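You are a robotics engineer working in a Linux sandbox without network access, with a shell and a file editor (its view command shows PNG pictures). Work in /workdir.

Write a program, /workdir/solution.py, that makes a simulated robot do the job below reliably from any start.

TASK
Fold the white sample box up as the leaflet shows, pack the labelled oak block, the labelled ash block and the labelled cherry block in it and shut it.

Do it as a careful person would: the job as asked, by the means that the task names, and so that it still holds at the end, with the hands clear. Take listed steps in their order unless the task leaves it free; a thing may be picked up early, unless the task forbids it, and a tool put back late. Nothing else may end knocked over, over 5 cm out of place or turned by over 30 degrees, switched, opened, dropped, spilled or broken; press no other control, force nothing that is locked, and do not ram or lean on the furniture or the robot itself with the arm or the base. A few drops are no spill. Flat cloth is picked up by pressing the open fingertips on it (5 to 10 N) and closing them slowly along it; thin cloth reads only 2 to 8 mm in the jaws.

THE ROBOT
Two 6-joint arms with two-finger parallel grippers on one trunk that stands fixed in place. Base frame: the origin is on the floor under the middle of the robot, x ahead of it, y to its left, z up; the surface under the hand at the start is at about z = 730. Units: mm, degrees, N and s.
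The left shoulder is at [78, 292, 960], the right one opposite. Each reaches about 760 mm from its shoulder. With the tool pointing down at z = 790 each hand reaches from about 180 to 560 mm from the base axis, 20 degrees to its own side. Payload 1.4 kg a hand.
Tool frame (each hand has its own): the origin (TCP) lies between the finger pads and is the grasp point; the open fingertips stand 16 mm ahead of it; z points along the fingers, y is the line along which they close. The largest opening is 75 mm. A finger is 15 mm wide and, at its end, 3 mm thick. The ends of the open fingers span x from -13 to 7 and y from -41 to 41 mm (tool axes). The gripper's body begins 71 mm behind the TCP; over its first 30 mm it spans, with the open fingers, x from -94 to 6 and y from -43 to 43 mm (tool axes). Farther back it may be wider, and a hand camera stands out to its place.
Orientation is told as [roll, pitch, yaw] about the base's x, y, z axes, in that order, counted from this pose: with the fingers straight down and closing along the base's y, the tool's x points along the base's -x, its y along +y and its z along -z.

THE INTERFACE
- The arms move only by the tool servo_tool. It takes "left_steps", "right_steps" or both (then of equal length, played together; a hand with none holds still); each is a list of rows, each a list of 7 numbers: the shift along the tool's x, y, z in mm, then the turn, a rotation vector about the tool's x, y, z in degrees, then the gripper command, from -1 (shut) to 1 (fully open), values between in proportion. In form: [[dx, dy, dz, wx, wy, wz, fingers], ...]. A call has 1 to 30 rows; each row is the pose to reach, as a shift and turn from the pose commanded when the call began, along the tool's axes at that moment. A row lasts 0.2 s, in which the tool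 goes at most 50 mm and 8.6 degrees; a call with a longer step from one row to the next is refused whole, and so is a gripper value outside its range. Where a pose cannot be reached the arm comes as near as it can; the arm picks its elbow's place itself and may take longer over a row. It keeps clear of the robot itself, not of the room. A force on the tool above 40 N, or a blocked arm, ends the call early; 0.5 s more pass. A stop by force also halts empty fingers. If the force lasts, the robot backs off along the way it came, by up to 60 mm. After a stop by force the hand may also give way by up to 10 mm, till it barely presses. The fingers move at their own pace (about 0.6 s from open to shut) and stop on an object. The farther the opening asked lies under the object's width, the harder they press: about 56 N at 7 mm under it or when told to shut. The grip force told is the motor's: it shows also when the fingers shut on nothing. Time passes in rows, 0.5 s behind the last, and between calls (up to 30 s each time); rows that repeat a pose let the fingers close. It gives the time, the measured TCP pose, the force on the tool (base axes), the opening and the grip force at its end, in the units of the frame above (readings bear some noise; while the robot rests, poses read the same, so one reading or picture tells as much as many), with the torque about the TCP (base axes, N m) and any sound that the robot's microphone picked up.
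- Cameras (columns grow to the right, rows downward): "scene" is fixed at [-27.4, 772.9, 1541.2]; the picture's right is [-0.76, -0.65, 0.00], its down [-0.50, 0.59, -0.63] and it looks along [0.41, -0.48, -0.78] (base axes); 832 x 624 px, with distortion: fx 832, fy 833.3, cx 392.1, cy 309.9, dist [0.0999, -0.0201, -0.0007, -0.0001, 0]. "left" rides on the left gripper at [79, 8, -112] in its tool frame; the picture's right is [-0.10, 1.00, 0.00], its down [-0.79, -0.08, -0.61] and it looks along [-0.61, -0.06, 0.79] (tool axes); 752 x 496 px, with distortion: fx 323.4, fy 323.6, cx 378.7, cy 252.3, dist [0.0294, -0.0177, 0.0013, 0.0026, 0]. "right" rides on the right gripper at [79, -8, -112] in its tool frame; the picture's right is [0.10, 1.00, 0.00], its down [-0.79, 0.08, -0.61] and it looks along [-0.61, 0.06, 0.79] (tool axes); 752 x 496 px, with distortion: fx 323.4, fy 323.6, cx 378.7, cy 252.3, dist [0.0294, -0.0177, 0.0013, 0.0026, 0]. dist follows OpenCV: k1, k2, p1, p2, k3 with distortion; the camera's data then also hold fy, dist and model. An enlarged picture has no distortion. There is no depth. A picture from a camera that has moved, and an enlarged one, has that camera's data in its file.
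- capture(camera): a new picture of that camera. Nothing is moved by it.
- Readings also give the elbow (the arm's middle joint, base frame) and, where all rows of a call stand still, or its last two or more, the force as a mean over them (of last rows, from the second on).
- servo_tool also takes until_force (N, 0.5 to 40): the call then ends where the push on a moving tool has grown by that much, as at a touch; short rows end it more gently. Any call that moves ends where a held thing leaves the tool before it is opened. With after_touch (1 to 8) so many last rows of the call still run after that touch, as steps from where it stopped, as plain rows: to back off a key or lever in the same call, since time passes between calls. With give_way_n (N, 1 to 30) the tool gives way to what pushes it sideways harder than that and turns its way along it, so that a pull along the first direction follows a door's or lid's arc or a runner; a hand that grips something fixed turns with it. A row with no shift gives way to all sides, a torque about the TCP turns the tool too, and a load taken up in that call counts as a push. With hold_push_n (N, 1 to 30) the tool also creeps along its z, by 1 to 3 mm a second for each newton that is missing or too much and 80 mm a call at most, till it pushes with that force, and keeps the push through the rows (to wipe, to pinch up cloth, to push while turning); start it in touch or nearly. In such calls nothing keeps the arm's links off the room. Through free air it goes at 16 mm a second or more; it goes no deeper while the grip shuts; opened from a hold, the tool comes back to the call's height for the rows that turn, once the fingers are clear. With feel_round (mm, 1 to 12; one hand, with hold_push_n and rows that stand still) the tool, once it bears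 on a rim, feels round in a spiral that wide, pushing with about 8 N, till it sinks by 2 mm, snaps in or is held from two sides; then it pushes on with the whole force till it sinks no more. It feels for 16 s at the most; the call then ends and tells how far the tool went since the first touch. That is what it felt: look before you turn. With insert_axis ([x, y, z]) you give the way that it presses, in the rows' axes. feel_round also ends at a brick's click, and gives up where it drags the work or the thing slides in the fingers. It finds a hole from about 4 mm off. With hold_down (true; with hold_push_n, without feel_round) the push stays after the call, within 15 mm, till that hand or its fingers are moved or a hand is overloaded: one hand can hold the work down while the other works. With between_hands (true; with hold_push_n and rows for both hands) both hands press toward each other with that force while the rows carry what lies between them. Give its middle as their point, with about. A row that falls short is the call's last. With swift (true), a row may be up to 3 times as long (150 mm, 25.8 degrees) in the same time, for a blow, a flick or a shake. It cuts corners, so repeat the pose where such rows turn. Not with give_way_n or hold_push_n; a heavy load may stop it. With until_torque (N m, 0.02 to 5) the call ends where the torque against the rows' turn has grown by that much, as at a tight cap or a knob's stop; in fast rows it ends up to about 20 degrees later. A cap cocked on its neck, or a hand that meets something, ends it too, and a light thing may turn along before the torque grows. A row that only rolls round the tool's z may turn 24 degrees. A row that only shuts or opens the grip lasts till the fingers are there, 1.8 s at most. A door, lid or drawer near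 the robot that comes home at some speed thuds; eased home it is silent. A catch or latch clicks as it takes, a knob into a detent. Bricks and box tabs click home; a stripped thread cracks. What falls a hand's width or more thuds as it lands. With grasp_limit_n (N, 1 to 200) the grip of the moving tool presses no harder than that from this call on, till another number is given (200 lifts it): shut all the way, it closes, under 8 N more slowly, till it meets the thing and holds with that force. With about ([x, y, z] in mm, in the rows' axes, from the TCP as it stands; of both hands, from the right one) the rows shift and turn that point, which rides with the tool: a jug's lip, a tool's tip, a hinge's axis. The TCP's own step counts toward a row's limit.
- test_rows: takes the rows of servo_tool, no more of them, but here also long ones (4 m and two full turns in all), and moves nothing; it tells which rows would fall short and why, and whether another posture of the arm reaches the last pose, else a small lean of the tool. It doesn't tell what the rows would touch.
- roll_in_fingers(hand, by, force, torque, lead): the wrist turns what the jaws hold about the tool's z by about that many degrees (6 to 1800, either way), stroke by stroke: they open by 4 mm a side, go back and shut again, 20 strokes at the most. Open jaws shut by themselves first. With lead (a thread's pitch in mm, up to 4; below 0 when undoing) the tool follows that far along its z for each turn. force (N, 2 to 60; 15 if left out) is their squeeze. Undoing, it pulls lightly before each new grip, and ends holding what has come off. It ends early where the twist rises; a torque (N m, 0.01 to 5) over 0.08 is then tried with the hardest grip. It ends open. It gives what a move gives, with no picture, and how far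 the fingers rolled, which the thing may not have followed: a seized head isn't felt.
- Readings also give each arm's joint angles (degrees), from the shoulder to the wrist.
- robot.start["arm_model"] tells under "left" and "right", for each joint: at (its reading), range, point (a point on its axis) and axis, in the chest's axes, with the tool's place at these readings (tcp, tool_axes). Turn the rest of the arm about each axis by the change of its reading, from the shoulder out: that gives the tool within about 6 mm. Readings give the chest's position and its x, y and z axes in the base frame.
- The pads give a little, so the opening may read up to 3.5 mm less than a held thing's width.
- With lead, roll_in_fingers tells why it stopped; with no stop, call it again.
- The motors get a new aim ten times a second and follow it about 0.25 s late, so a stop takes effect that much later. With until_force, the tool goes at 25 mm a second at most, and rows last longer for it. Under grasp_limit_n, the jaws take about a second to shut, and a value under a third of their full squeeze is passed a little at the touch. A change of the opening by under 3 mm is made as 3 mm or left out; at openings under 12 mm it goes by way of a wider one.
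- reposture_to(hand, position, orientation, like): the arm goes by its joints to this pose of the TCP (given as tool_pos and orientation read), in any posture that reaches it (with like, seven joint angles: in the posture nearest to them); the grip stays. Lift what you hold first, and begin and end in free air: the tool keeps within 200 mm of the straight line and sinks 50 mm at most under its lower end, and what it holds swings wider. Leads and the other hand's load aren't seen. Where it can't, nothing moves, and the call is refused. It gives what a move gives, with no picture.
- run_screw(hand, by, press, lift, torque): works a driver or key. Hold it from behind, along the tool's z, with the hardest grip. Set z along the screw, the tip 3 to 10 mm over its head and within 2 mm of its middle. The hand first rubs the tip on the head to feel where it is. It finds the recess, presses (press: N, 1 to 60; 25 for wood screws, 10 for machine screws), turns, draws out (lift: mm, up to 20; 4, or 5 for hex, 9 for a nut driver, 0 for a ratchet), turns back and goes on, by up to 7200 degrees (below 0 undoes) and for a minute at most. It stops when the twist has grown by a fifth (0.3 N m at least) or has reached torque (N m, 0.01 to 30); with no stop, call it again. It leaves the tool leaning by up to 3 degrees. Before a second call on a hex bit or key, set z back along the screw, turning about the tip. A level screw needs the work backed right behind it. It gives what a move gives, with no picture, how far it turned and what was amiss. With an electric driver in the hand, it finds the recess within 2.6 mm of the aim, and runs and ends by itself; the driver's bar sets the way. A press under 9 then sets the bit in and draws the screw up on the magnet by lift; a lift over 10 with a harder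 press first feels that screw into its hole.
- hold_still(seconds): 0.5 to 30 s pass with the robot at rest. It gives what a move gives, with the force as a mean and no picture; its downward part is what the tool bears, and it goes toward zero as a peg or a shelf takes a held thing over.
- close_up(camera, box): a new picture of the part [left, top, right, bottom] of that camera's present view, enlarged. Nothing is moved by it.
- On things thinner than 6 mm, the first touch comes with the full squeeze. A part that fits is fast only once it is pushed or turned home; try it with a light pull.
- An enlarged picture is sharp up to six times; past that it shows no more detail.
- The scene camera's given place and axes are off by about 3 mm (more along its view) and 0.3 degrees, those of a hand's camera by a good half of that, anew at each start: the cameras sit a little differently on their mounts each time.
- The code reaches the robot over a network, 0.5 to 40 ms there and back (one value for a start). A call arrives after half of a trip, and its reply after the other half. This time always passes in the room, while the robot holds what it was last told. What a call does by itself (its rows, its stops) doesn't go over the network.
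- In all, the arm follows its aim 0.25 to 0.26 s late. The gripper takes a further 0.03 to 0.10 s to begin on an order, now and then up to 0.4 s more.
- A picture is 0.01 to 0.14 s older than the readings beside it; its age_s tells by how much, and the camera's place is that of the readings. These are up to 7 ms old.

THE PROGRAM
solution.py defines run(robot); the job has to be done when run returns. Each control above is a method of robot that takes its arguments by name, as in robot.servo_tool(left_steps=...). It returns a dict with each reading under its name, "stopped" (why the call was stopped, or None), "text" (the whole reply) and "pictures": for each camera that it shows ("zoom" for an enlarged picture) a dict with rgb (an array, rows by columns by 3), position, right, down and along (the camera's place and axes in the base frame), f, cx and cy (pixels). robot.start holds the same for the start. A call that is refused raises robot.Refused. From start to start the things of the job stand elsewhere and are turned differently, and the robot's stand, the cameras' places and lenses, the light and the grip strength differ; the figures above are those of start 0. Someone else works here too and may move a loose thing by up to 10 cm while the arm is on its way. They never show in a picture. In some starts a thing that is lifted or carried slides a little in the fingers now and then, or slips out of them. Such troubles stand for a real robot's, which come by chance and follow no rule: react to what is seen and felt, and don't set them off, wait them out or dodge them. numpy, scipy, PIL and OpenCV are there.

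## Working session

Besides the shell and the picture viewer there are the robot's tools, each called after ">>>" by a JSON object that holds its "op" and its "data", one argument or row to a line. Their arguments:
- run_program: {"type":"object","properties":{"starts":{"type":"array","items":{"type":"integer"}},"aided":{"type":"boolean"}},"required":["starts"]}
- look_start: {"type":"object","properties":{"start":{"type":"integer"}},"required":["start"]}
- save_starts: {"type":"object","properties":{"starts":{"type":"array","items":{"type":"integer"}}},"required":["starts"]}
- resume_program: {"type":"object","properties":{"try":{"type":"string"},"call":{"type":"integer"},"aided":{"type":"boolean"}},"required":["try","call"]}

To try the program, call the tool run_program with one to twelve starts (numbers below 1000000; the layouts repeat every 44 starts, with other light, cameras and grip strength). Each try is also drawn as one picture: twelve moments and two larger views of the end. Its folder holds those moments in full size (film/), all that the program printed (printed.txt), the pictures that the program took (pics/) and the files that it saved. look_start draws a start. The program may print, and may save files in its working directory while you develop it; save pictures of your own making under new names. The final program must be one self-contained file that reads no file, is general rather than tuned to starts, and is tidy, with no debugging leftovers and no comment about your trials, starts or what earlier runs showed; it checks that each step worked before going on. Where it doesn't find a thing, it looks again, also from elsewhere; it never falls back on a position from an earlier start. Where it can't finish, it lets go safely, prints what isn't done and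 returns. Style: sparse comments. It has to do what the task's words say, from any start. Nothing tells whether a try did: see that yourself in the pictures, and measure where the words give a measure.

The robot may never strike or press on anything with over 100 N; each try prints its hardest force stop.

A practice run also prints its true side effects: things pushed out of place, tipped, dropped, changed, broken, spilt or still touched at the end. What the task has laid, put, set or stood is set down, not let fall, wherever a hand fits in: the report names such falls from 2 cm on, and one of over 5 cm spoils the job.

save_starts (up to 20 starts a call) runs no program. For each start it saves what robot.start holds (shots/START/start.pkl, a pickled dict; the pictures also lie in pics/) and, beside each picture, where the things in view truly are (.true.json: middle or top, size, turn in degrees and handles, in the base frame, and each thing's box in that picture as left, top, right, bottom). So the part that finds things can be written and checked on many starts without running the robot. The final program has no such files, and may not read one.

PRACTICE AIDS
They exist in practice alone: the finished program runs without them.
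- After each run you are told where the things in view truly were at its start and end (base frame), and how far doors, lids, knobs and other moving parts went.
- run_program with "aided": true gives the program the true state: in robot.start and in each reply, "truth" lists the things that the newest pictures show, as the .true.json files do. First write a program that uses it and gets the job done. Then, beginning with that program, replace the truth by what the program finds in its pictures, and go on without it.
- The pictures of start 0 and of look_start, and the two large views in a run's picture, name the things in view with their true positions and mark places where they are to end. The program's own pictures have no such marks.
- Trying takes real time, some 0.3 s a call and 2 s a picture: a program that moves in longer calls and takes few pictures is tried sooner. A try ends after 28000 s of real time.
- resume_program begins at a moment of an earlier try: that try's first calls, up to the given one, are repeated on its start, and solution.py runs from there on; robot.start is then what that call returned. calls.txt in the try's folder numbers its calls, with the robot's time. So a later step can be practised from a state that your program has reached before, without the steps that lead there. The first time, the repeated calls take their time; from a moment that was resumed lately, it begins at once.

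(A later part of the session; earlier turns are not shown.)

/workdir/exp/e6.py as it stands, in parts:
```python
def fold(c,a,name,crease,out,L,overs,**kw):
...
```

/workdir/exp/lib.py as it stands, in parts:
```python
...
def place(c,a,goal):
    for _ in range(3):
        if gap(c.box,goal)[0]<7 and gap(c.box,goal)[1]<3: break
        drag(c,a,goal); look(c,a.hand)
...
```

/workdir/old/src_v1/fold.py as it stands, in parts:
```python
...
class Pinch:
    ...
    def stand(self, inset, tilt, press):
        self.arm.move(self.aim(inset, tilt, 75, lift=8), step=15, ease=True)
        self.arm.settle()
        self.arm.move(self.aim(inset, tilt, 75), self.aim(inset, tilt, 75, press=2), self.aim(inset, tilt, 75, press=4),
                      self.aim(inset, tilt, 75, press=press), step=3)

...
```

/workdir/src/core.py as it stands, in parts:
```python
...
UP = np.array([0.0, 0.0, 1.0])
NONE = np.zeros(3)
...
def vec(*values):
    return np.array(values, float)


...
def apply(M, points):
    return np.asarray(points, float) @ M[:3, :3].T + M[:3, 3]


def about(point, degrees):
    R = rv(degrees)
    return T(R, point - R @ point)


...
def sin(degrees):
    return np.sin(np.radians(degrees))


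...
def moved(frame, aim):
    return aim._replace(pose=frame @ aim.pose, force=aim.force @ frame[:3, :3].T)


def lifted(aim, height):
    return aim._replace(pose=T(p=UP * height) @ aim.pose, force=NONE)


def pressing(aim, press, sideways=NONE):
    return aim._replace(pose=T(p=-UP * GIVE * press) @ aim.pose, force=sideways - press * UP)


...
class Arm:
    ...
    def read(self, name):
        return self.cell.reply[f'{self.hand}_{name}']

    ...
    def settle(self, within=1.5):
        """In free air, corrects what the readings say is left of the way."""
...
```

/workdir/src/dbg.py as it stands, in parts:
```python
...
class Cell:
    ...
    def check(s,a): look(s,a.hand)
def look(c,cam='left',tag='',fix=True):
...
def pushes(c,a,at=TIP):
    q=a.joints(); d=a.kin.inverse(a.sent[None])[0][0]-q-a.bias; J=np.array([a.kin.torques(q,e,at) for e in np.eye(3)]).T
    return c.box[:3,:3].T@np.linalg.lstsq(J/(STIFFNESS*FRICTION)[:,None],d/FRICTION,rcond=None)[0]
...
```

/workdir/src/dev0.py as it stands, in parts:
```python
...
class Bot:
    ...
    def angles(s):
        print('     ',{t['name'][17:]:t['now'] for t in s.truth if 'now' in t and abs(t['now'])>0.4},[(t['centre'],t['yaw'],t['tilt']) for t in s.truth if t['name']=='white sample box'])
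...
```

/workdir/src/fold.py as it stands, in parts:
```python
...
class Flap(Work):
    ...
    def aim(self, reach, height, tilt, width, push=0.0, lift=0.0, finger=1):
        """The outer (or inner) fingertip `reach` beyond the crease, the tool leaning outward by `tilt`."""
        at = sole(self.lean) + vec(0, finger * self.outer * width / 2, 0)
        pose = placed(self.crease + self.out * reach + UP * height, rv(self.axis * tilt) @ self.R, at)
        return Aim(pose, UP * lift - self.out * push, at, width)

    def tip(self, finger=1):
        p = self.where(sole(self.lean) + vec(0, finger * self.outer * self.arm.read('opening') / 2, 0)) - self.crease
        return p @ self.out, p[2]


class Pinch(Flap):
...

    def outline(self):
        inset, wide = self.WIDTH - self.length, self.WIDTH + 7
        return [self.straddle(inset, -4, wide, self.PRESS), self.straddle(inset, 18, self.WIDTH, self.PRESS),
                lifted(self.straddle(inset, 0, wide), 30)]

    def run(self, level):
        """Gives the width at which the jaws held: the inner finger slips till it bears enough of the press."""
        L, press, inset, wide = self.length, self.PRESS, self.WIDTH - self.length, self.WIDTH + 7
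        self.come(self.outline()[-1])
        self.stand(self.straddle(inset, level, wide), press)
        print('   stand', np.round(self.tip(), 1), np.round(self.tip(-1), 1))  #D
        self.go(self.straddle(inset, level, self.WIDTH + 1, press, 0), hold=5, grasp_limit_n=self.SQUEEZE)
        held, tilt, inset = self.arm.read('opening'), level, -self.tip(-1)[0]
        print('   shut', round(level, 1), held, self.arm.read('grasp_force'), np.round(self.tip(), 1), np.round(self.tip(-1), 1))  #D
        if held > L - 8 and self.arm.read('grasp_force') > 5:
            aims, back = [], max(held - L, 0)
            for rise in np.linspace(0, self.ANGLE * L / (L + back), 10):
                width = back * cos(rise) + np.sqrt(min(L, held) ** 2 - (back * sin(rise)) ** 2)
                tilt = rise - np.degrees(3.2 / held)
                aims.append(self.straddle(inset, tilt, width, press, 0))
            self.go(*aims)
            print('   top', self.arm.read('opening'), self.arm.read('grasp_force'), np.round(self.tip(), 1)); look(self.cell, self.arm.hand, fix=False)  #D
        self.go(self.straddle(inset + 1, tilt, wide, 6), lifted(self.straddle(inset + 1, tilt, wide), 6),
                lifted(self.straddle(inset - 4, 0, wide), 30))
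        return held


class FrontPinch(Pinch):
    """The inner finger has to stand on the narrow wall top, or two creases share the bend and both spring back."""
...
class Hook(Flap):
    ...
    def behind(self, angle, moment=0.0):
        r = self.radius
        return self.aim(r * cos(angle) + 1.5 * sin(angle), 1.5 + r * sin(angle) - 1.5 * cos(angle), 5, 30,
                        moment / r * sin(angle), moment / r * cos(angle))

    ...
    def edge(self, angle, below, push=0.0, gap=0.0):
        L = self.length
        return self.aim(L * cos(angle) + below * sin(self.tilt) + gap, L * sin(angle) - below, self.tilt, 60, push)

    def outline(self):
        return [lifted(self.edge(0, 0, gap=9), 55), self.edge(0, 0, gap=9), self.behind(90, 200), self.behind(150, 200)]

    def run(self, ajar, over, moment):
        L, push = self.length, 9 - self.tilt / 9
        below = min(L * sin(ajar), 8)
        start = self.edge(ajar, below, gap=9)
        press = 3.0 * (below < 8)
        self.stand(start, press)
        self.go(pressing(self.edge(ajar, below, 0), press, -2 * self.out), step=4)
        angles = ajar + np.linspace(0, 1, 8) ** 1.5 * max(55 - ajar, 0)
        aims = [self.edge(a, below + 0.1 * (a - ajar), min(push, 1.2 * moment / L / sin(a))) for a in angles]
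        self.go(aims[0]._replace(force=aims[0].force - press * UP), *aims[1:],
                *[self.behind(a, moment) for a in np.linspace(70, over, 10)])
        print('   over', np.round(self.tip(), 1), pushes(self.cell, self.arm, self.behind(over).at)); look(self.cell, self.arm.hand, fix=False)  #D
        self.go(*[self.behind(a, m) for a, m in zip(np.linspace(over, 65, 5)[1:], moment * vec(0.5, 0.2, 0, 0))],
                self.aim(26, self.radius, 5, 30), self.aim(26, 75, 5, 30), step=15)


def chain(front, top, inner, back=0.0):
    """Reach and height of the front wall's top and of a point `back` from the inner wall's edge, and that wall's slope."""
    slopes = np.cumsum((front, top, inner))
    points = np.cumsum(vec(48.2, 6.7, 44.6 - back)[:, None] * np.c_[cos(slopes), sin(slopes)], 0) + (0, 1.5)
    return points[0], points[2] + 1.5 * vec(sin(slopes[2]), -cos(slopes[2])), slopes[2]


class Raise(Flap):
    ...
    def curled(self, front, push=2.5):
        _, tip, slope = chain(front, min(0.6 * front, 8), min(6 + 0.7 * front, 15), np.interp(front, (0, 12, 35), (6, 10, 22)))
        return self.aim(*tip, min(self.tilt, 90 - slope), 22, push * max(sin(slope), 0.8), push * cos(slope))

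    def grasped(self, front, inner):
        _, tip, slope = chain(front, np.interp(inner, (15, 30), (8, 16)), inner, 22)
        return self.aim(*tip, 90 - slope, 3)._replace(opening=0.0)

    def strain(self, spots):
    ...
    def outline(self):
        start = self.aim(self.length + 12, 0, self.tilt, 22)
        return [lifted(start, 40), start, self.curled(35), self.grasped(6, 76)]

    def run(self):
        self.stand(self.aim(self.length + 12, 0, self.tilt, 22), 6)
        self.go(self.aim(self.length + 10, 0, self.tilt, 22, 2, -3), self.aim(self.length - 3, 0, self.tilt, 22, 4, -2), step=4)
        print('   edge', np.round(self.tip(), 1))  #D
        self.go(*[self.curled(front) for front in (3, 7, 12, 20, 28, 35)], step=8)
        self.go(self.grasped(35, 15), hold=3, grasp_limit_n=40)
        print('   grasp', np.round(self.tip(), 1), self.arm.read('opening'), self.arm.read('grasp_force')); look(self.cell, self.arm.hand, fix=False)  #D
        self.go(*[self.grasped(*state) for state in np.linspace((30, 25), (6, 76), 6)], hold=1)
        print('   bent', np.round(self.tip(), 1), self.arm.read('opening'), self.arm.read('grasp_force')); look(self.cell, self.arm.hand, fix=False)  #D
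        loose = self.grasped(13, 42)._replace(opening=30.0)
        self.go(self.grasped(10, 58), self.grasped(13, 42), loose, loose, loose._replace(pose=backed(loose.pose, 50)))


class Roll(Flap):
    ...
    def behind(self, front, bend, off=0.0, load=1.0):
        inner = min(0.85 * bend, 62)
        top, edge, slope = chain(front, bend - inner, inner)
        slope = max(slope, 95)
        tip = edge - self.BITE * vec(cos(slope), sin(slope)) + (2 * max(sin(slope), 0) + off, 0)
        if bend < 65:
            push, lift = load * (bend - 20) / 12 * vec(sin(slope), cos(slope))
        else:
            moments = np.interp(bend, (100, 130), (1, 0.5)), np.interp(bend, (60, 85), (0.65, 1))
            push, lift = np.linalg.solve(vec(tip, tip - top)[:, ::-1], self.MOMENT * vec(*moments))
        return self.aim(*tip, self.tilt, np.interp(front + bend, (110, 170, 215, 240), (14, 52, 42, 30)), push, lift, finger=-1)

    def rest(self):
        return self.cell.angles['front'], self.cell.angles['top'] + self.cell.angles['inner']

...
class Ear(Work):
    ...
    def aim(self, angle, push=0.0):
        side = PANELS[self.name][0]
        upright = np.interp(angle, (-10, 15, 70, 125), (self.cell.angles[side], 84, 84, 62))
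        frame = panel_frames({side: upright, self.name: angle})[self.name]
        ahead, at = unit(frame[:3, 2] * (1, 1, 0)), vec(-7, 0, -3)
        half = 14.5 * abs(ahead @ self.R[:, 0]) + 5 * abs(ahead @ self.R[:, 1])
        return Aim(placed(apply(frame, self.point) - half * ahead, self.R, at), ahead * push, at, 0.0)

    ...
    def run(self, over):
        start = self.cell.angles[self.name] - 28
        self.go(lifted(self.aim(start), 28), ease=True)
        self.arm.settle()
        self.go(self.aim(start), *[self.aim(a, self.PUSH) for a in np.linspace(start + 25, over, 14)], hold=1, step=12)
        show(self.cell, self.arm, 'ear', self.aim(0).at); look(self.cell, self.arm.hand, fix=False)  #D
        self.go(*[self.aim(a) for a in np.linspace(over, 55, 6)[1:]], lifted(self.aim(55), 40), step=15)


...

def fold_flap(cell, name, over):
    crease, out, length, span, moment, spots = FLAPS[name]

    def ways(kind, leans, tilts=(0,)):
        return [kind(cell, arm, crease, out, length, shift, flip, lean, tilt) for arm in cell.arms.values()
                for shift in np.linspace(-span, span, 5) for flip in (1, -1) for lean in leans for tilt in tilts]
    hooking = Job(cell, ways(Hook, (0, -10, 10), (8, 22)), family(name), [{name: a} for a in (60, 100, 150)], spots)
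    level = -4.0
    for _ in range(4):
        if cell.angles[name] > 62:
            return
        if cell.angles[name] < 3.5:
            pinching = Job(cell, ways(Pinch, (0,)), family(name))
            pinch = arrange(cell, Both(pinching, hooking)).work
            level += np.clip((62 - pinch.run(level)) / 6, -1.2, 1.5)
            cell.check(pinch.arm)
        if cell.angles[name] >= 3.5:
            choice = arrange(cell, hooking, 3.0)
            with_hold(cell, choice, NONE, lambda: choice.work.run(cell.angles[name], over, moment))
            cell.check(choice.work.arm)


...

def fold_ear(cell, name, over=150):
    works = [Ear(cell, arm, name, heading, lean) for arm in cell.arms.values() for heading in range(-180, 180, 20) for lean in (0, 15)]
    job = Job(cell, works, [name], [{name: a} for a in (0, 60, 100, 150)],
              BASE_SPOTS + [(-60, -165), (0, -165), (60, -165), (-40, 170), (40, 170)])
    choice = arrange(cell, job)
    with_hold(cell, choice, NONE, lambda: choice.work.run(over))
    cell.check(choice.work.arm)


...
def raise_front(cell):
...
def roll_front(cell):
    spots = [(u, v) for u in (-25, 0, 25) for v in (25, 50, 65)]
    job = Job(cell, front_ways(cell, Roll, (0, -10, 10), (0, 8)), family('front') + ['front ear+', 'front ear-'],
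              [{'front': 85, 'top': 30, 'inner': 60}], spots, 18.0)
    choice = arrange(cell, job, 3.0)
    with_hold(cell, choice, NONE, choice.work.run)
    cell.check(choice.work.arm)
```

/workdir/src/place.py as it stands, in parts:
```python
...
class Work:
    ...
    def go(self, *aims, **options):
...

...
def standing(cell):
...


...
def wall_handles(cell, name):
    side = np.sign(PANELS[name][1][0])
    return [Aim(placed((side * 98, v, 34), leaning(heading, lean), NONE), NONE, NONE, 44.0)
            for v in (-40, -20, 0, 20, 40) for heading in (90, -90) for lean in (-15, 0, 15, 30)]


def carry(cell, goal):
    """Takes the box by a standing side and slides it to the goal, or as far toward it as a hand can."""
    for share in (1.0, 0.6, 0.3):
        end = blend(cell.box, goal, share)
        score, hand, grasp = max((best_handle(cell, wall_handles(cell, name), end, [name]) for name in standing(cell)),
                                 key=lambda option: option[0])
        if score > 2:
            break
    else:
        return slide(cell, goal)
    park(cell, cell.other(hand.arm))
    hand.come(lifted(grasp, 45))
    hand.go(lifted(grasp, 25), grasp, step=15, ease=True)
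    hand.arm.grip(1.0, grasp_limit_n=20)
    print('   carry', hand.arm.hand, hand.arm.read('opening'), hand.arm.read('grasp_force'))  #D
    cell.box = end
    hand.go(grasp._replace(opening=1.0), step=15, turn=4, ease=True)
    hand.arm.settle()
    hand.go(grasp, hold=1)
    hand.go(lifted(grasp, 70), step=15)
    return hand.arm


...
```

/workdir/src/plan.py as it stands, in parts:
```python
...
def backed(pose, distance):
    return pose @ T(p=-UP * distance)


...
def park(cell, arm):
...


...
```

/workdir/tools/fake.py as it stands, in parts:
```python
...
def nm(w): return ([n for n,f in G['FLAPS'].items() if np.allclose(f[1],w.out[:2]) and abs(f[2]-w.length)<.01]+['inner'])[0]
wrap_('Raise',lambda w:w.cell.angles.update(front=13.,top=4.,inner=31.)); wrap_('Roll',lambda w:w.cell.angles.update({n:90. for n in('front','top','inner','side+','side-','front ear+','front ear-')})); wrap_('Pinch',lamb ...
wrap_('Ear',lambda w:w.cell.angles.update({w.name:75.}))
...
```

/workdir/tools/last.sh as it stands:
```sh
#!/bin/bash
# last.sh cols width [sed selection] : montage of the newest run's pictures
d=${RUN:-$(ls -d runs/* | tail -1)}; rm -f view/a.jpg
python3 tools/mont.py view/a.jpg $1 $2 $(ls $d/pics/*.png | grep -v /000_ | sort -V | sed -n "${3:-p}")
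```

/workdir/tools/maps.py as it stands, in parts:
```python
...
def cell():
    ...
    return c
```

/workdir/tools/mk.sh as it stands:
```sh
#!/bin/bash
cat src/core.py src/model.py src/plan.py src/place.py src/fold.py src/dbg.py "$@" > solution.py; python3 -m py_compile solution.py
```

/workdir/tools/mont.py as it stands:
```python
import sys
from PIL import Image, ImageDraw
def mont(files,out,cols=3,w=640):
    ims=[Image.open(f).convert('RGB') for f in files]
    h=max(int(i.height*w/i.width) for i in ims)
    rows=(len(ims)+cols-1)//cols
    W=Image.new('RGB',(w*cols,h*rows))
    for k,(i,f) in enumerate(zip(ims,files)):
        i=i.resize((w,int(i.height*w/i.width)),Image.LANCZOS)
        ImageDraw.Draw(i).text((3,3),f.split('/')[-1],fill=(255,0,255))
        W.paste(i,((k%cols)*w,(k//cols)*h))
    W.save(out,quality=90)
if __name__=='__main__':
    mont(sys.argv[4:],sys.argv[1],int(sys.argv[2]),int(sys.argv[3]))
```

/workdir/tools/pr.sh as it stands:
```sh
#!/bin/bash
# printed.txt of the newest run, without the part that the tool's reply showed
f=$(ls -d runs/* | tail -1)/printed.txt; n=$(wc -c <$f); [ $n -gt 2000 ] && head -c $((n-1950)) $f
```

```bash
cd /workdir && tools/pr.sh; tools/last.sh 4 480
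```

```text
score 10 Raise right [-15.  -86.5   0. ] 35 [1.  0.  0.2] hold [-25.  65.   3.] [ 0.  0. -1.] -14.0
   edge [94.4  0.6]
   grasp [60.1 55.2] 2.3 34.6
234  inner=18 wall top=10 -be=78 front=31 -side=64 -fe=83 +be=82 +fe=88 +side=71 ([345.0, 199.0, 731.0], -9.0, 0)
   bent [47.9 44.4] 2.3 34.8
236  inner=69 wall top=13 front=14 -be=78 -fe=83 +fe=88 -side=64 +be=82 +side=71 ([345.0, 199.0, 731.0], -9.0, 0)
239  -be=78 inner=33 wall top=1 +be=82 -side=64 front=13 -fe=83 +side=71 +fe=88 ([345.0, 199.0, 732.0], -9.0, 0)
score 26 Roll right [  0.  -86.5   0. ] 8 [-1.  0.  0.] hold [-25.  65.   3.] [ 0.  0. -1.] -18.0
249 follow [ 0.  -1.2  0.3] r at [   1.8 -117.5   68.9] err [ 1.8 12.   2.9] F [ 3.8 10.5 -0.6] g 13.0 0.0
250 follow [-0.2 -1.4  1. ] r at [   1.7 -117.    69.4] err [ 1.7 -0.6 -3.3] F [ 4.4 11.1 -0.9] g 13.0 0.1
251  inner=65 wall top=10 -be=78 front=36 +fe=88 -side=64 +be=82 -fe=83 +side=71 ([345.0, 199.0, 73
```

View /workdir/view/a.jpg

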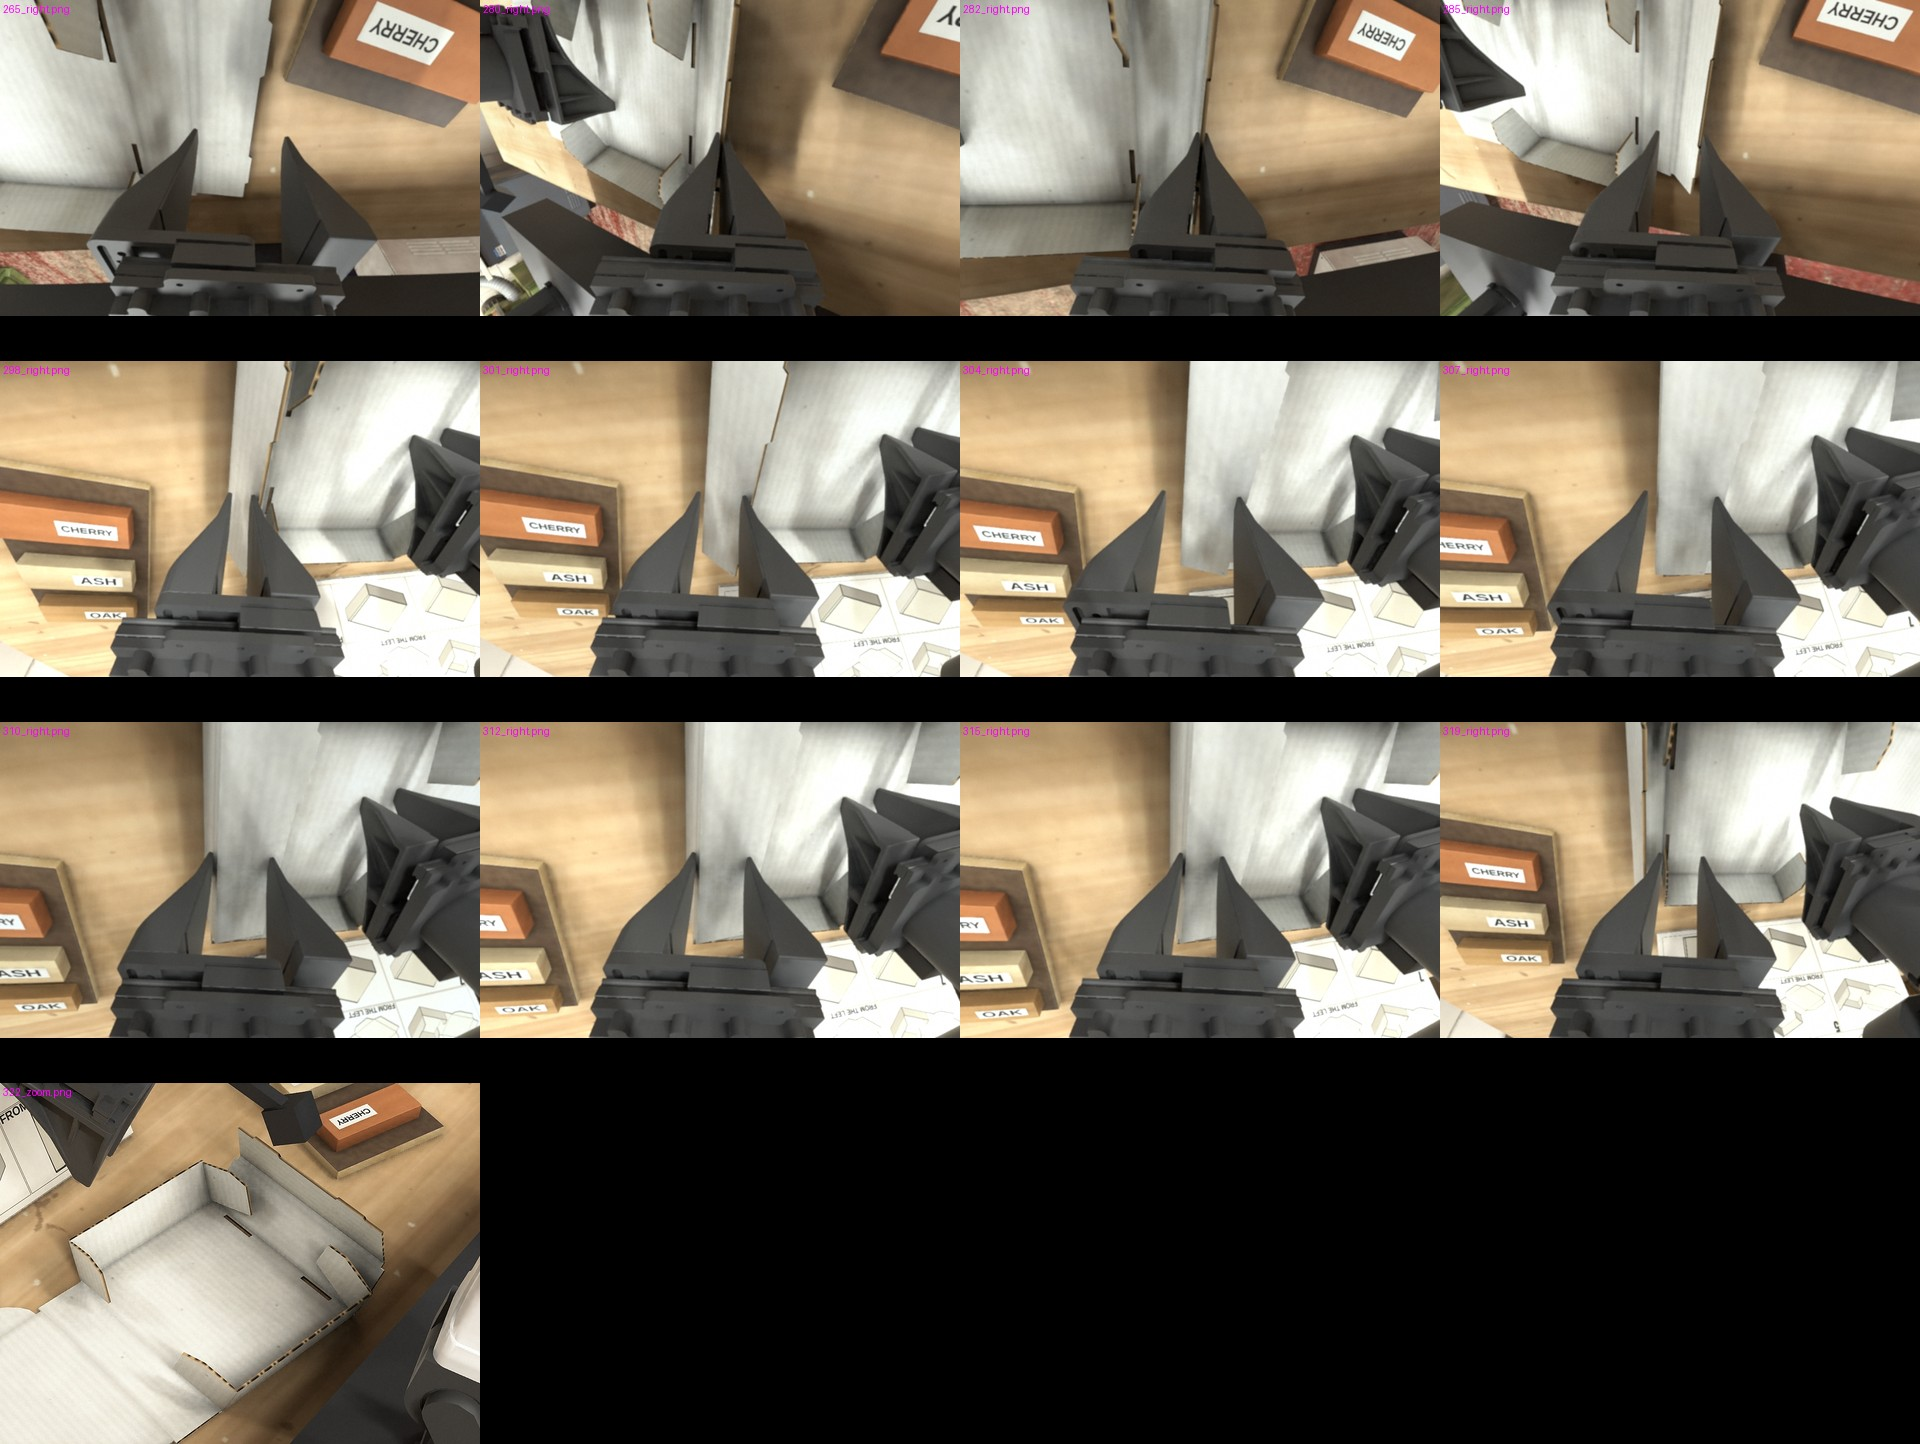

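```bash
cd /workdir
python3 - <<'E'
s=open('src/fold.py').read()
s=s.replace("*[self.behind(a, moment) for a in np.linspace(70, over, 10)])","*[self.behind(a, moment) for a in np.linspace(70, 135, 7)])\n        for a, m in ((150, 300), (165, 400), (178, 450), (178, 600), (178, 750)):\n            self.go(self.behind(a, m), hold=1, step=6)\n            print('   flat', a, m, np.round(self.tip(), 1), pushes(self.cell, self.arm, self.behind(over).at)); look(self.cell, self.arm.hand, fix=False)  #D")
s=s.replace("        print('   over', np.round(self.tip(), 1), pushes(self.cell, self.arm, self.behind(over).at)); look(self.cell, self.arm.hand, fix=False)  #D\n","")
s=s.replace("for a, m in zip(np.linspace(over, 65, 5)[1:], moment * vec(0.5, 0.2, 0, 0))]","for a, m in zip(np.linspace(over, 80, 6)[1:], moment * vec(0.7, 0.4, 0.2, 0, 0))]")
s=s.replace("self.behind(90, 200), self.behind(150, 200)]","self.behind(90, 200), self.behind(140, 200), self.behind(178, 500)]")
s=s.replace("if cell.angles[name] > 62:","if cell.angles[name] > 78:")
s=s.replace("for _ in range(4):\n        if cell.angles[name] > 78","for _ in range(1):\n        if cell.angles[name] > 78")
open('src/fold.py','w').write(s)
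E
cat > exp/e18.py <<'E'
RESUME=('030_start0',97)
def main(c):
    for n in ('side-','side+'): fold_flap(c,n,178)
E
tools/mk.sh exp/e18.py;  python3 tools/fake.py 2>&1 | grep -v '^[0-9]* *$' | cut -c1-150
```

```text
score 9 Hook right [-96.5 -60.    0. ] 8 [0.  1.  0.2] hold [25. 45.  3.] [ 0.  0. -1.] -18.0
   flat 150 300 [-26.1  18.3] [ 4.3 -0.6 -6.6]
   flat 165 400 [-29.6  11. ] [  3.5  -0.2 -11.1]
   flat 178 450 [-30.9   4.1] [  0.6  -0.2 -13.1]
   flat 178 600 [-30.9   4.1] [  0.8  -0.2 -18. ]
   flat 178 750 [-30.9   4.1] [  1.   -0.2 -22.8]
score 11 Hook left [ 96.5 -30.    0. ] 8 [-0.  1.  0.] hold [-25.  45.   3.] [ 0.6  0.3 -0.7] -12.0
   flat 150 300 [-26.1  18.3] [ -5.2   0.  -11.3]
   flat 165 400 [-29.5  11. ] [ -3.7   0.  -15.4]
   flat 178 450 [-30.9   4.1] [ -0.8   0.  -17.5]
   flat 178 600 [-30.9   4.1] [ -1.    0.  -22.3]
   flat 178 750 [-30.9   4.1] [ -1.2   0.  -27.2]
calls 31 time 61 cpu 1.4
```

>>> {"op": "resume_program", "data": {
  "try": "030_start0",
  "call": 97,
  "aided": true
}}

```text
start 0: the program ran to its end; ended at 278 s after 49 calls; force stops 0; side effects: none; picture: runs/038_start0/film.png
truly, at the start (base frame, mm): white sample box middle [336.0, 246.0, 731.0], turned -7.0 degrees; labelled oak block middle [517.0, -143.0, 751.0], turned 71.0 degrees; white sample box inside top [336.0, 248.0, 733.0], turned -7.0 degrees; labelled ash block middle [441.0, -117.0, 751.0], turned 71.0 degrees; labelled cherry block middle [366.0, -90.0, 751.0], turned 71.0 degrees; order board middle [441.0, -117.0, 736.0], turned 71.0 degrees; white sample box inner wall middle [317.0, 82.0, 731.0], turned to 0.0 degrees (shut 90.0, open 0.0); white sample box front wall middle [324.0, 136.0, 731.0], turned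 to -0.0 degrees (shut 90.0, open 0.0); white sample box wall top middle [320.0, 109.0, 731.0], turned to -0.0 degrees (shut 90.0, open 0.0); white sample box left front ear middle [204.0, 148.0, 731.0], turned to -0.0 degrees (shut 90.0, open 0.0); white sample box left side middle [216.0, 260.0, 731.0], turned to 0.0 degrees (shut 90.0, open 0.0); white sample box right front ear middle [443.0, 121.0, 731.0], turned to -0.0 degrees (shut 90.0, open 0.0); white sample box right side middle [456.0, 232.0, 731.0], turned to 0.0 degrees (shut 90.0, open 0.0); white sample box back wall middle [349.0, 356.0, 731.0], turned to -0.0 degrees (shut 90.0, open 0.0); white sample box left back ear middle [229.0, 369.0, 731.0], turned to 0.0 degrees (shut 90.0, open 0.0); white sample box right back ear middle [469.0, 342.0, 731.0], turned to 0.0 degrees (shut 90.0, open 0.0)
truly, at the end (base frame, mm): white sample box middle [341.0, 203.0, 732.0], turned 33.0 degrees; labelled oak block middle [517.0, -143.0, 751.0], turned 71.0 degrees; white sample box inside top [340.0, 205.0, 733.0], turned 33.0 degrees; labelled ash block middle [441.0, -117.0, 751.0], turned 71.0 degrees; labelled cherry block middle [366.0, -90.0, 751.0], turned 71.0 degrees; white sample box right side middle [422.0, 256.0, 756.0], turned to 88.4 degrees (shut 90.0, open 0.0); white sample box left side middle [248.0, 144.0, 752.0], turned to 57.5 degrees (shut 90.0, open 0.0); white sample box back wall middle [281.0, 297.0, 732.0], turned to 0.0 degrees (shut 90.0, open 0.0); white sample box right front ear middle [495.0, 177.0, 755.0], turned to -40.2 degrees (shut 90.0, open 0.0); white sample box left back ear middle [189.0, 237.0, 752.0], turned to -0.7 degrees (shut 90.0, open 0.0); white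 sample box right back ear middle [381.0, 352.0, 755.0], turned to -40.3 degrees (shut 90.0, open 0.0); white sample box front wall middle [400.0, 110.0, 732.0], turned to 0.0 degrees (shut 90.0, open 0.0); white sample box left front ear middle [309.0, 49.0, 752.0], turned to -0.7 degrees (shut 90.0, open 0.0); white sample box wall top middle [415.0, 87.0, 732.0], turned to -0.0 degrees (shut 90.0, open 0.0); white sample box lid middle [224.0, 385.0, 732.0], turned to -0.0 degrees (shut 90.0, open 0.0); white sample box inner wall middle [430.0, 64.0, 732.0], turned to 0.0 degrees (shut 90.0, open 0.0)
truly, parts that move: white sample box inner wall turns from 90 (shut) to 0 (open) degrees: 0 at the start, 0 to 0 on the way, 0 at the end; white sample box front wall turns from 90 (shut) to 0 (open) degrees: -0 at the start, -0 to -0 on the way, 0 at the end; white sample box wall top turns from 90 (shut) to 0 (open) degrees: -0 at the start, -0 to -0 on the way, -0 at the end; white sample box left front ear turns from 90 (shut) to 0 (open) degrees: -0 at the start, -0.7 to -0 on the way, -0.7 at the end; white sample box left side turns from 90 (shut) to 0 (open) degrees: 0 at the start, 0 to 81.2 on the way, 57.5 at the end; white sample box right front ear turns from 90 (shut) to 0 (open) degrees: -0 at the start, -78.9 to -0 on the way, -40.2 at the end; white sample box right side turns from 90 (shut) to 0 (open) degrees: 0 at the start, 0 to 161.2 on the way, 88.4 at the end; white sample box back wall turns from 90 (shut) to 0 (open) degrees: -0 at the start, -0 to -0 on the way, 0 at the end
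score 9 Hook right [-96.5 -60.    0. ] 8 [0.  1.  0.2] hold [25. 45.  3.] [ 0.  0. -1.] -18.0
   flat 150 300 [-42.9   1.4] [ 0.1 -0.7  0. ]
111  -fe=-1 +side=70 -side=72 +be=-1 -be=-1 +fe=-1 ([340.0, 203.0, 731.0], 33.0, 0)
   flat 165 400 [-41.7  -1.8] [ 0.4  0.2 -6.4]
113  -fe=-1 +side=70 -side=72 +be=-1 -be=-1 +fe=-1 ([340.0, 203.0, 731.0], 33.0, 0)
   flat 178 450 [-39.2  -2.8] [ -0.6   1.3 -12.2]
115  -fe=-1 +side=70 -side=72 +be=-1 -be=-1 +fe=-1 ([340.0, 203.0, 731.0], 33.0, 0)
   flat 178 600 [-37.3  -3.8] [ -0.2   0.9 -16.8]
117  -fe=-1 +side=70 -side=72 +be=-1 -be=-1 +fe=-1 ([340.0, 203.0, 731.0], 33.0, 0)
   flat 178 750 [-35.7  -5.6] [  0.1   0.9 -21.8]
119  -fe=-1 +side=70 -side=72 +be=-1 -be=-1 +fe=-1 ([340.0, 203.0, 731.0], 33.0, 0)
122  -fe=-1 +side=70 -side=58 +be=-1 -be=-1 +fe=-1 ([340.0, 203.0, 732.0], 33.0, 0)
score 11 Hook left [ 96.5 -30.    0. ] 8 [-0.  1.  0.] hold [-25.  45.   3.] [ 0.6  0.3 -0.7] -12.0
   flat 150 300 [-31.   21.2] [ -4.4  -0.1 -13.1]
135  +side=140 -side=58 +fe=-11 -be=-1 +be=-11 -fe=-1 ([340.0, 203.0, 731.0], 33.0, 0)
   flat 165 400 [-31.7  18.4] [ -2.9  -0.1 -19.2]
137  +side=144 -side=58 +fe=-22 -be=-1 +be=-22 -fe=-1 ([340.0, 203.0, 731.0], 33.0, 0)
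   flat 178 450 [-32.3  15.7] [ -0.   -0.1 -23.1]
139  +side=149 -side=58 +fe=-34 -be=-1 +be=-34 -fe=-1 ([341.0, 203.0, 731.0], 33.0, 0)
   flat 178 600 [-35.9   9.4] [ -0.4   0.4 -26.2]
141  +side=161 +fe=-77 -side=58 -be=-1 +be=-77 -fe=-1 ([341.0, 203.0, 731.0], 33.0, 0)
   flat 178 750 [-36.8   7.9] [ -0.7   0.3 -29.7]
143  +side=161 +fe=-79 -side=58 -be=-1 +be=-79 -fe=-1 ([341.0, 203.0, 731.0], 33.0, 0)
146  +side=88 -side=58 +fe=-40 -be=-1 +be=-40 -fe=-1 ([341.0, 203.0, 732.0], 33.0, 0)
```

```bash
cd /workdir && tools/pr.sh; tools/last.sh 4 480
```

```text
(no output)
```

```bash
cd /workdir && python3 - <<'E'
s=open('src/fold.py').read()
a=s.index('    def outline(self):\n        return [lifted(self.edge(0, 0, gap=9)'); b=s.index('def chain')
s=s[:a]+'''    def outline(self):
        return [lifted(self.edge(0, 0, gap=9), 55), self.edge(0, 0, gap=9), self.behind(90, 200), self.behind(140, 300)]

    def run(self, ajar, over, moment, dwell):
        L, push = self.length, 9 - self.tilt / 9

        def bending(angle):
            return self.behind(angle, moment * np.clip((angle - ajar) / (ajar + 15), 0, 1))
        if ajar < 40:
            below = min(L * sin(ajar), 8)
            press = 3.0 * (below < 8)
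            self.stand(self.edge(ajar, below, gap=9), 2 * press)
            self.go(pressing(self.edge(ajar, below, 0), press, -2 * self.out), step=4)
            angles = ajar + np.linspace(0, 1, 8) ** 1.5 * (55 - ajar)
            aims = [self.edge(a, below + 0.1 * (a - ajar), min(push, 1.2 * moment / L / sin(a))) for a in angles]
            aims[0] = aims[0]._replace(force=aims[0].force - press * UP)
        else:
            self.stand(self.edge(ajar, 18, gap=12), 0)
            aims = [self.edge(ajar, 18)]
        self.go(*aims, *map(bending, np.linspace(max(70, ajar + 10), over - 15, 6)), self.behind(over, 1.3 * moment))
        look(self.cell, self.arm.hand, fix=False)  #D
        self.cell.robot.hold_still(seconds=dwell)
        print('   over', np.round(self.tip(), 1), pushes(self.cell, self.arm, self.behind(over).at)); look(self.cell, self.arm.hand, fix=False)  #D
        self.go(*[self.behind(a, m) for a, m in zip(np.linspace(over, 80, 5)[1:], moment * vec(0.5, 0.2, 0, 0))],
                self.aim(22, self.radius, 5, 30), self.aim(22, 75, 5, 30), step=15)


'''+s[b:]
s=s.replace("def fold_flap(cell, name, over):","def fold_flap(cell, name, over, dwell):")
s=s.replace("choice.work.run(cell.angles[name], over, moment))","choice.work.run(cell.angles[name], over, moment, dwell))")
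s=s.replace("if cell.angles[name] > 78:","if cell.angles[name] > 178:")
open('src/fold.py','w').write(s)
E
cat > exp/e18.py <<'E'
RESUME=('038_start0',146)
def main(c):
    for t in (5,15,30,30): fold_flap(c,'side-',138,t)
E
tools/mk.sh exp/e18.py;  python3 tools/fake.py 2>&1 | grep -v '^[0-9]* *$' | cut -c1-150|tail -3
```

```text
score 9 Hook right [-96.5 -60.    0. ] 8 [0.  1.  0.2] hold [ 0. 45.  3.] [ 0.  0. -1.] -18.0
   over [-22.   23.4] [ 4.8 -0.6 -4.1]
calls 37 time 69 cpu 1.7
```

>>> {"op": "resume_program", "data": {
  "try": "038_start0",
  "call": 146,
  "aided": true
}}

```text
start 0: the program ran to its end; ended at 437 s after 56 calls; force stops 0; side effects: none; picture: runs/039_start0/film.png
truly, at the start (base frame, mm): white sample box middle [336.0, 246.0, 731.0], turned -7.0 degrees; labelled oak block middle [517.0, -143.0, 751.0], turned 71.0 degrees; white sample box inside top [336.0, 248.0, 733.0], turned -7.0 degrees; labelled ash block middle [441.0, -117.0, 751.0], turned 71.0 degrees; labelled cherry block middle [366.0, -90.0, 751.0], turned 71.0 degrees; order board middle [441.0, -117.0, 736.0], turned 71.0 degrees; white sample box inner wall middle [317.0, 82.0, 731.0], turned to 0.0 degrees (shut 90.0, open 0.0); white sample box front wall middle [324.0, 136.0, 731.0], turned to -0.0 degrees (shut 90.0, open 0.0); white sample box wall top middle [320.0, 109.0, 731.0], turned to -0.0 degrees (shut 90.0, open 0.0); white sample box left front ear middle [204.0, 148.0, 731.0], turned to -0.0 degrees (shut 90.0, open 0.0); white sample box left side middle [216.0, 260.0, 731.0], turned to 0.0 degrees (shut 90.0, open 0.0); white sample box right front ear middle [443.0, 121.0, 731.0], turned to -0.0 degrees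 (shut 90.0, open 0.0); white sample box right side middle [456.0, 232.0, 731.0], turned to 0.0 degrees (shut 90.0, open 0.0); white sample box back wall middle [349.0, 356.0, 731.0], turned to -0.0 degrees (shut 90.0, open 0.0); white sample box left back ear middle [229.0, 369.0, 731.0], turned to 0.0 degrees (shut 90.0, open 0.0); white sample box right back ear middle [469.0, 342.0, 731.0], turned to 0.0 degrees (shut 90.0, open 0.0)
truly, at the end (base frame, mm): white sample box middle [341.0, 204.0, 732.0], turned 33.0 degrees; labelled oak block middle [517.0, -143.0, 751.0], turned 71.0 degrees; white sample box inside top [340.0, 205.0, 733.0], turned 33.0 degrees; labelled ash block middle [441.0, -117.0, 751.0], turned 71.0 degrees; labelled cherry block middle [366.0, -90.0, 751.0], turned 71.0 degrees; white sample box right side middle [423.0, 257.0, 756.0], turned to 88.4 degrees (shut 90.0, open 0.0); white sample box left front ear middle [318.0, 55.0, 755.0], turned to -0.8 degrees (shut 90.0, open 0.0); white sample box back wall middle [281.0, 297.0, 732.0], turned to 0.0 degrees (shut 90.0, open 0.0); white sample box left side middle [257.0, 149.0, 755.0], turned to 80.9 degrees (shut 90.0, open 0.0); white sample box right back ear middle [381.0, 353.0, 755.0], turned to -40.2 degrees (shut 90.0, open 0.0); white sample box front wall middle [401.0, 111.0, 732.0], turned to 0.0 degrees (shut 90.0, open 0.0); white sample box left back ear middle [197.0, 241.0, 755.0], turned to -0.8 degrees (shut 90.0, open 0.0); white sample box wall top middle [416.0, 88.0, 732.0], turned to -0.0 degrees (shut 90.0, open 0.0); white sample box right front ear middle [496.0, 178.0, 755.0], turned to -40.2 degrees (shut 90.0, open 0.0); white sample box inner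 wall middle [431.0, 65.0, 731.0], turned to 0.0 degrees (shut 90.0, open 0.0); white sample box lid middle [223.0, 385.0, 732.0], turned to -0.0 degrees (shut 90.0, open 0.0)
truly, parts that move: white sample box inner wall turns from 90 (shut) to 0 (open) degrees: 0 at the start, 0 to 0 on the way, 0 at the end; white sample box front wall turns from 90 (shut) to 0 (open) degrees: -0 at the start, -0 to -0 on the way, 0 at the end; white sample box wall top turns from 90 (shut) to 0 (open) degrees: -0 at the start, -0 to -0 on the way, -0 at the end; white sample box left front ear turns from 90 (shut) to 0 (open) degrees: -0 at the start, -5.6 to -0 on the way, -0.8 at the end; white sample box left side turns from 90 (shut) to 0 (open) degrees: 0 at the start, 0 to 137.2 on the way, 80.9 at the end; white sample box right front ear turns from 90 (shut) to 0 (open) degrees: -0 at the start, -78.9 to -0 on the way, -40.2 at the end; white sample box right side turns from 90 (shut) to 0 (open) degrees: 0 at the start, 0 to 161.2 on the way, 88.4 at the end; white sample box back wall turns from 90 (shut) to 0 (open) degrees: -0 at the start, -0 to -0 on the way, 0 at the end
score 9 Hook right [-96.5 -60.    0. ] 8 [0.  1.  0.2] hold [ 0. 45.  3.] [ 0.  0. -1.] -18.0
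157  -fe=-2 -side=136 -be=-2 +side=88 +be=-40 +fe=-40 ([341.0, 203.0, 731.0], 33.0, 0)
   over [-23.1  20.3] [ 3.5 -1.2 -0.5]
159  -fe=-3 -side=136 -be=-3 +side=88 +be=-40 +fe=-40 ([341.0, 203.0, 731.0], 33.0, 0)
162  -fe=-1 -side=79 +side=88 +be=-40 -be=-1 +fe=-40 ([341.0, 203.0, 732.0], 33.0, 0)
score 10 Hook right [-96.5 -60.    0. ] 8 [0.  1.  0.2] hold [25. 45.  3.] [ 0.  0. -1.] -18.0
170  -fe=-3 -side=136 +side=88 +be=-40 -be=-3 +fe=-40 ([341.0, 203.0, 731.0], 33.0, 0)
   over [-21.9  19.9] [ 4.1 -1.  -1.8]
172  -fe=-5 -side=137 +side=88 +be=-40 -be=-5 +fe=-40 ([341.0, 203.0, 731.0], 33.0, 0)
175  +side=88 -fe=-1 -side=80 +be=-40 -be=-1 +fe=-40 ([341.0, 203.0, 732.0], 33.0, 0)
score 10 Hook right [-96.5 -60.    0. ] 8 [0.  1.  0.2] hold [25. 45.  3.] [ 0.  0. -1.] -18.0
184  -fe=-3 -side=136 +side=88 +be=-40 -be=-3 +fe=-40 ([341.0, 203.0, 731.0], 33.0, 0)
   over [-22.1  19.6] [ 4.3 -0.4 -2.9]
186  -fe=-5 -side=137 +side=88 +be=-40 -be=-5 +fe=-40 ([341.0, 204.0, 731.0], 33.0, 0)
189  +side=88 -fe=-1 -side=81 +be=-40 -be=-1 +fe=-40 ([341.0, 204.0, 732.0], 33.0, 0)
score 9 Hook right [-96.5 -60.    0. ] 8 [0.  1.  0.2] hold [25. 45.  3.] [ 0.  0. -1.] -18.0
197  -fe=-3 -side=136 +side=88 +be=-40 -be=-3 +fe=-40 ([341.0, 204.0, 731.0], 33.0, 0)
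   over [-22.3  19.9] [ 4.5 -0.1 -3.4]
199  -fe=-6 -side=137 +side=88 +be=-40 -be=-6 +fe=-40 ([341.0, 204.0, 731.0], 33.0, 0)
202  +side=88 -fe=-1 -side=81 +be=-40 -be=-1 +fe=-40 ([341.0, 204.0, 732.0], 33.0, 0)
```

```bash
cd /workdir && tools/pr.sh
```

```text
(no output)
```

```bash
cd /workdir
python3 - <<'E'
s=open('src/fold.py').read()
s=s.replace("(self.cell.angles[side], 84, 84, 62))","(self.cell.angles[side], 88, 88, 72))")
s=s.replace("np.interp(angle, (-10, 15, 70, 125)","np.interp(angle - self.cell.angles[self.name] * (angle < 40), (-10, 15, 70, 125)")
s=s.replace("for a in np.linspace(start + 25, over, 14)], hold=1, step=12)","for a in np.linspace(start + 25, over, 14)], hold=1, step=12)")
s=s.replace("(6, 10, 22)))","(6, 10, 22)))")
s=s.replace('''    def grasped(self, front, inner):
        _, tip, slope = chain(front, np.interp(inner, (15, 30), (8, 16)), inner, 22)
        return self.aim(*tip, 90 - slope, 3)._replace(opening=0.0)
''','''    def grasped(self, front, top, opening=0.0):
        _, tip, slope = chain(front, top, 0, 47.5)
        return self.aim(*tip, 90 - slope, max(opening, 3))._replace(opening=opening)
''')
s=s.replace("self.curled(35), self.grasped(6, 76)]","self.curled(35), self.grasped(15, 85)]")
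s=s.replace("self.go(self.grasped(35, 15), hold=3, grasp_limit_n=40)","self.go(self.curled(45), self.grasped(42, 12, 14), step=8, ease=True)\n        self.arm.settle()\n        self.go(self.grasped(42, 12), hold=3, grasp_limit_n=40)")
s=s.replace("np.linspace((30, 25), (6, 76), 6)], hold=1)","np.linspace((38, 22), (15, 88), 6)], hold=12)")
s=s.replace("loose = self.grasped(13, 42)._replace(opening=30.0)","loose = self.grasped(20, 46)._replace(opening=30.0)")
s=s.replace("self.go(self.grasped(10, 58), self.grasped(13, 42), loose, loose, loose._replace(pose=backed(loose.pose, 50)))","self.go(self.grasped(18, 65), self.grasped(20, 46), loose, loose, loose._replace(pose=backed(loose.pose, 70)))")
s=s.replace("        inner = min(0.85 * bend, 62)\n","        inner = max(min(0.15 * bend, 16), bend - 105)\n")
s=s.replace("def fold_ear(cell, name, over=150):","def fold_ear(cell, name, over=145):")
s+='''

def square_sides(cell):
    for name in ('side+', 'side-'):
        if cell.angles[name] < 79:
            cell.check(carry(cell, cell.box, [name]))
'''
open('src/fold.py','w').write(s)
s=open('src/place.py').read()
s=s.replace("def carry(cell, goal):","def carry(cell, goal, sides=None):")
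s=s.replace("for name in standing(cell)),\n","for name in sides or standing(cell)),\n")
s=s.replace("    hand.go(grasp, hold=1)\n","    u = apply(grasp.pose, NONE)[0]\n    upright = moved(about(vec(u, 0, 0), (0, -6 * np.sign(u), 0)), grasp)\n    hand.go(upright._replace(opening=1.0), hold=1)\n    hand.go(upright, hold=1)\n")
s=s.replace("(side * 98, v, 34)","(side * 96.5, v, 34)")
open('src/place.py','w').write(s)
E
cat > exp/e18.py <<'E'
RESUME=('039_start0',202)
def main(c):
    for name in ('back ear+','back ear-','front ear+','front ear-'): fold_ear(c,name)
    square_sides(c)
    raise_front(c)
    roll_front(c)
    for a in c.arms.values(): park(c,a)
    look(c,((0,-30,20),170))
E
sed -i 's/top=4.,inner=31./top=44.,inner=4./' tools/fake.py
tools/mk.sh exp/e18.py;  python3 tools/fake.py 2>&1 | grep -v '^[0-9]* *$' | grep -v follow| cut -c1-150
```

```text
score 18 Ear left   [-0.2  1.   0. ] hold [   0. -165.    3.] [ 0.  0. -1.] -18.0
208 ear l at [73.2 56.3 50.1] err [0. 0. 0.] F [ 0.5 -0.3 -0.7] g 0.0 0.1
   searched 25 19 (array([360., 225.]), 18)
   carry left 0.9999999999999981 0.1
score 19 Ear left   [-0.5 -0.9  0. ] hold [ -60. -165.    3.] [ 0.  0. -1.] -18.0
228 ear l at [-72.1  57.1  50.1] err [0. 0. 0.] F [ 0.6 -0.2 -0.7] g 0.0 0.1
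score 15 Ear left   [-0.5  0.8 -0.3] hold [ -60. -165.    3.] [ 0.   0.6 -0.8] -18.0
238 ear l at [ 79.2 -51.9  50.1] err [0. 0. 0.] F [ 0.6 -0.2 -0.7] g 0.0 0.1
score 20 Ear right   [-0.5  0.9  0. ] hold [ 40. 170.   3.] [ 0.  0. -1.] -18.0
249 ear r at [-72.2 -57.1  50.1] err [0. 0. 0.] F [-0.3 -0.1 -0.8] g 0.0 0.0
   searched 52 17 (array([360., 250.]), -9)
   carry left 0.9999999999999981 0.1
score 17 FrontPinch left [ -15.  -141.4    0. ] 0 [-1.  0.  0.]
   stand [51.4 -5. ] [-8.4 -0.2]
   shut -4.6 0.0 0.1 [18.5 -2.3] [18.5 -2.3]
score 17 Raise right [-15.  -86.5   0. ] 35 [1.  0.  0.2] hold [ 0. 65.  3.] [ 0.  0. -1.] -14.0
   edge [96.5  0. ]
   grasp [38.1 36.8] 0.0 0.0
   bent [45.7 17.7] 0.0 0.0
   searched 2 26 (array([360., 200.]), -9)
   carry left 0.9999999999999981 0.1
score 26 Roll right [-15.  -86.5   0. ] 8 [-1.  0.  0.] hold [ 0. 65.  3.] [ 0.  0. -1.] -18.0
   shut [-3.5 14.9] 0.0 0.0
calls 101 time 245 cpu 11.9
```

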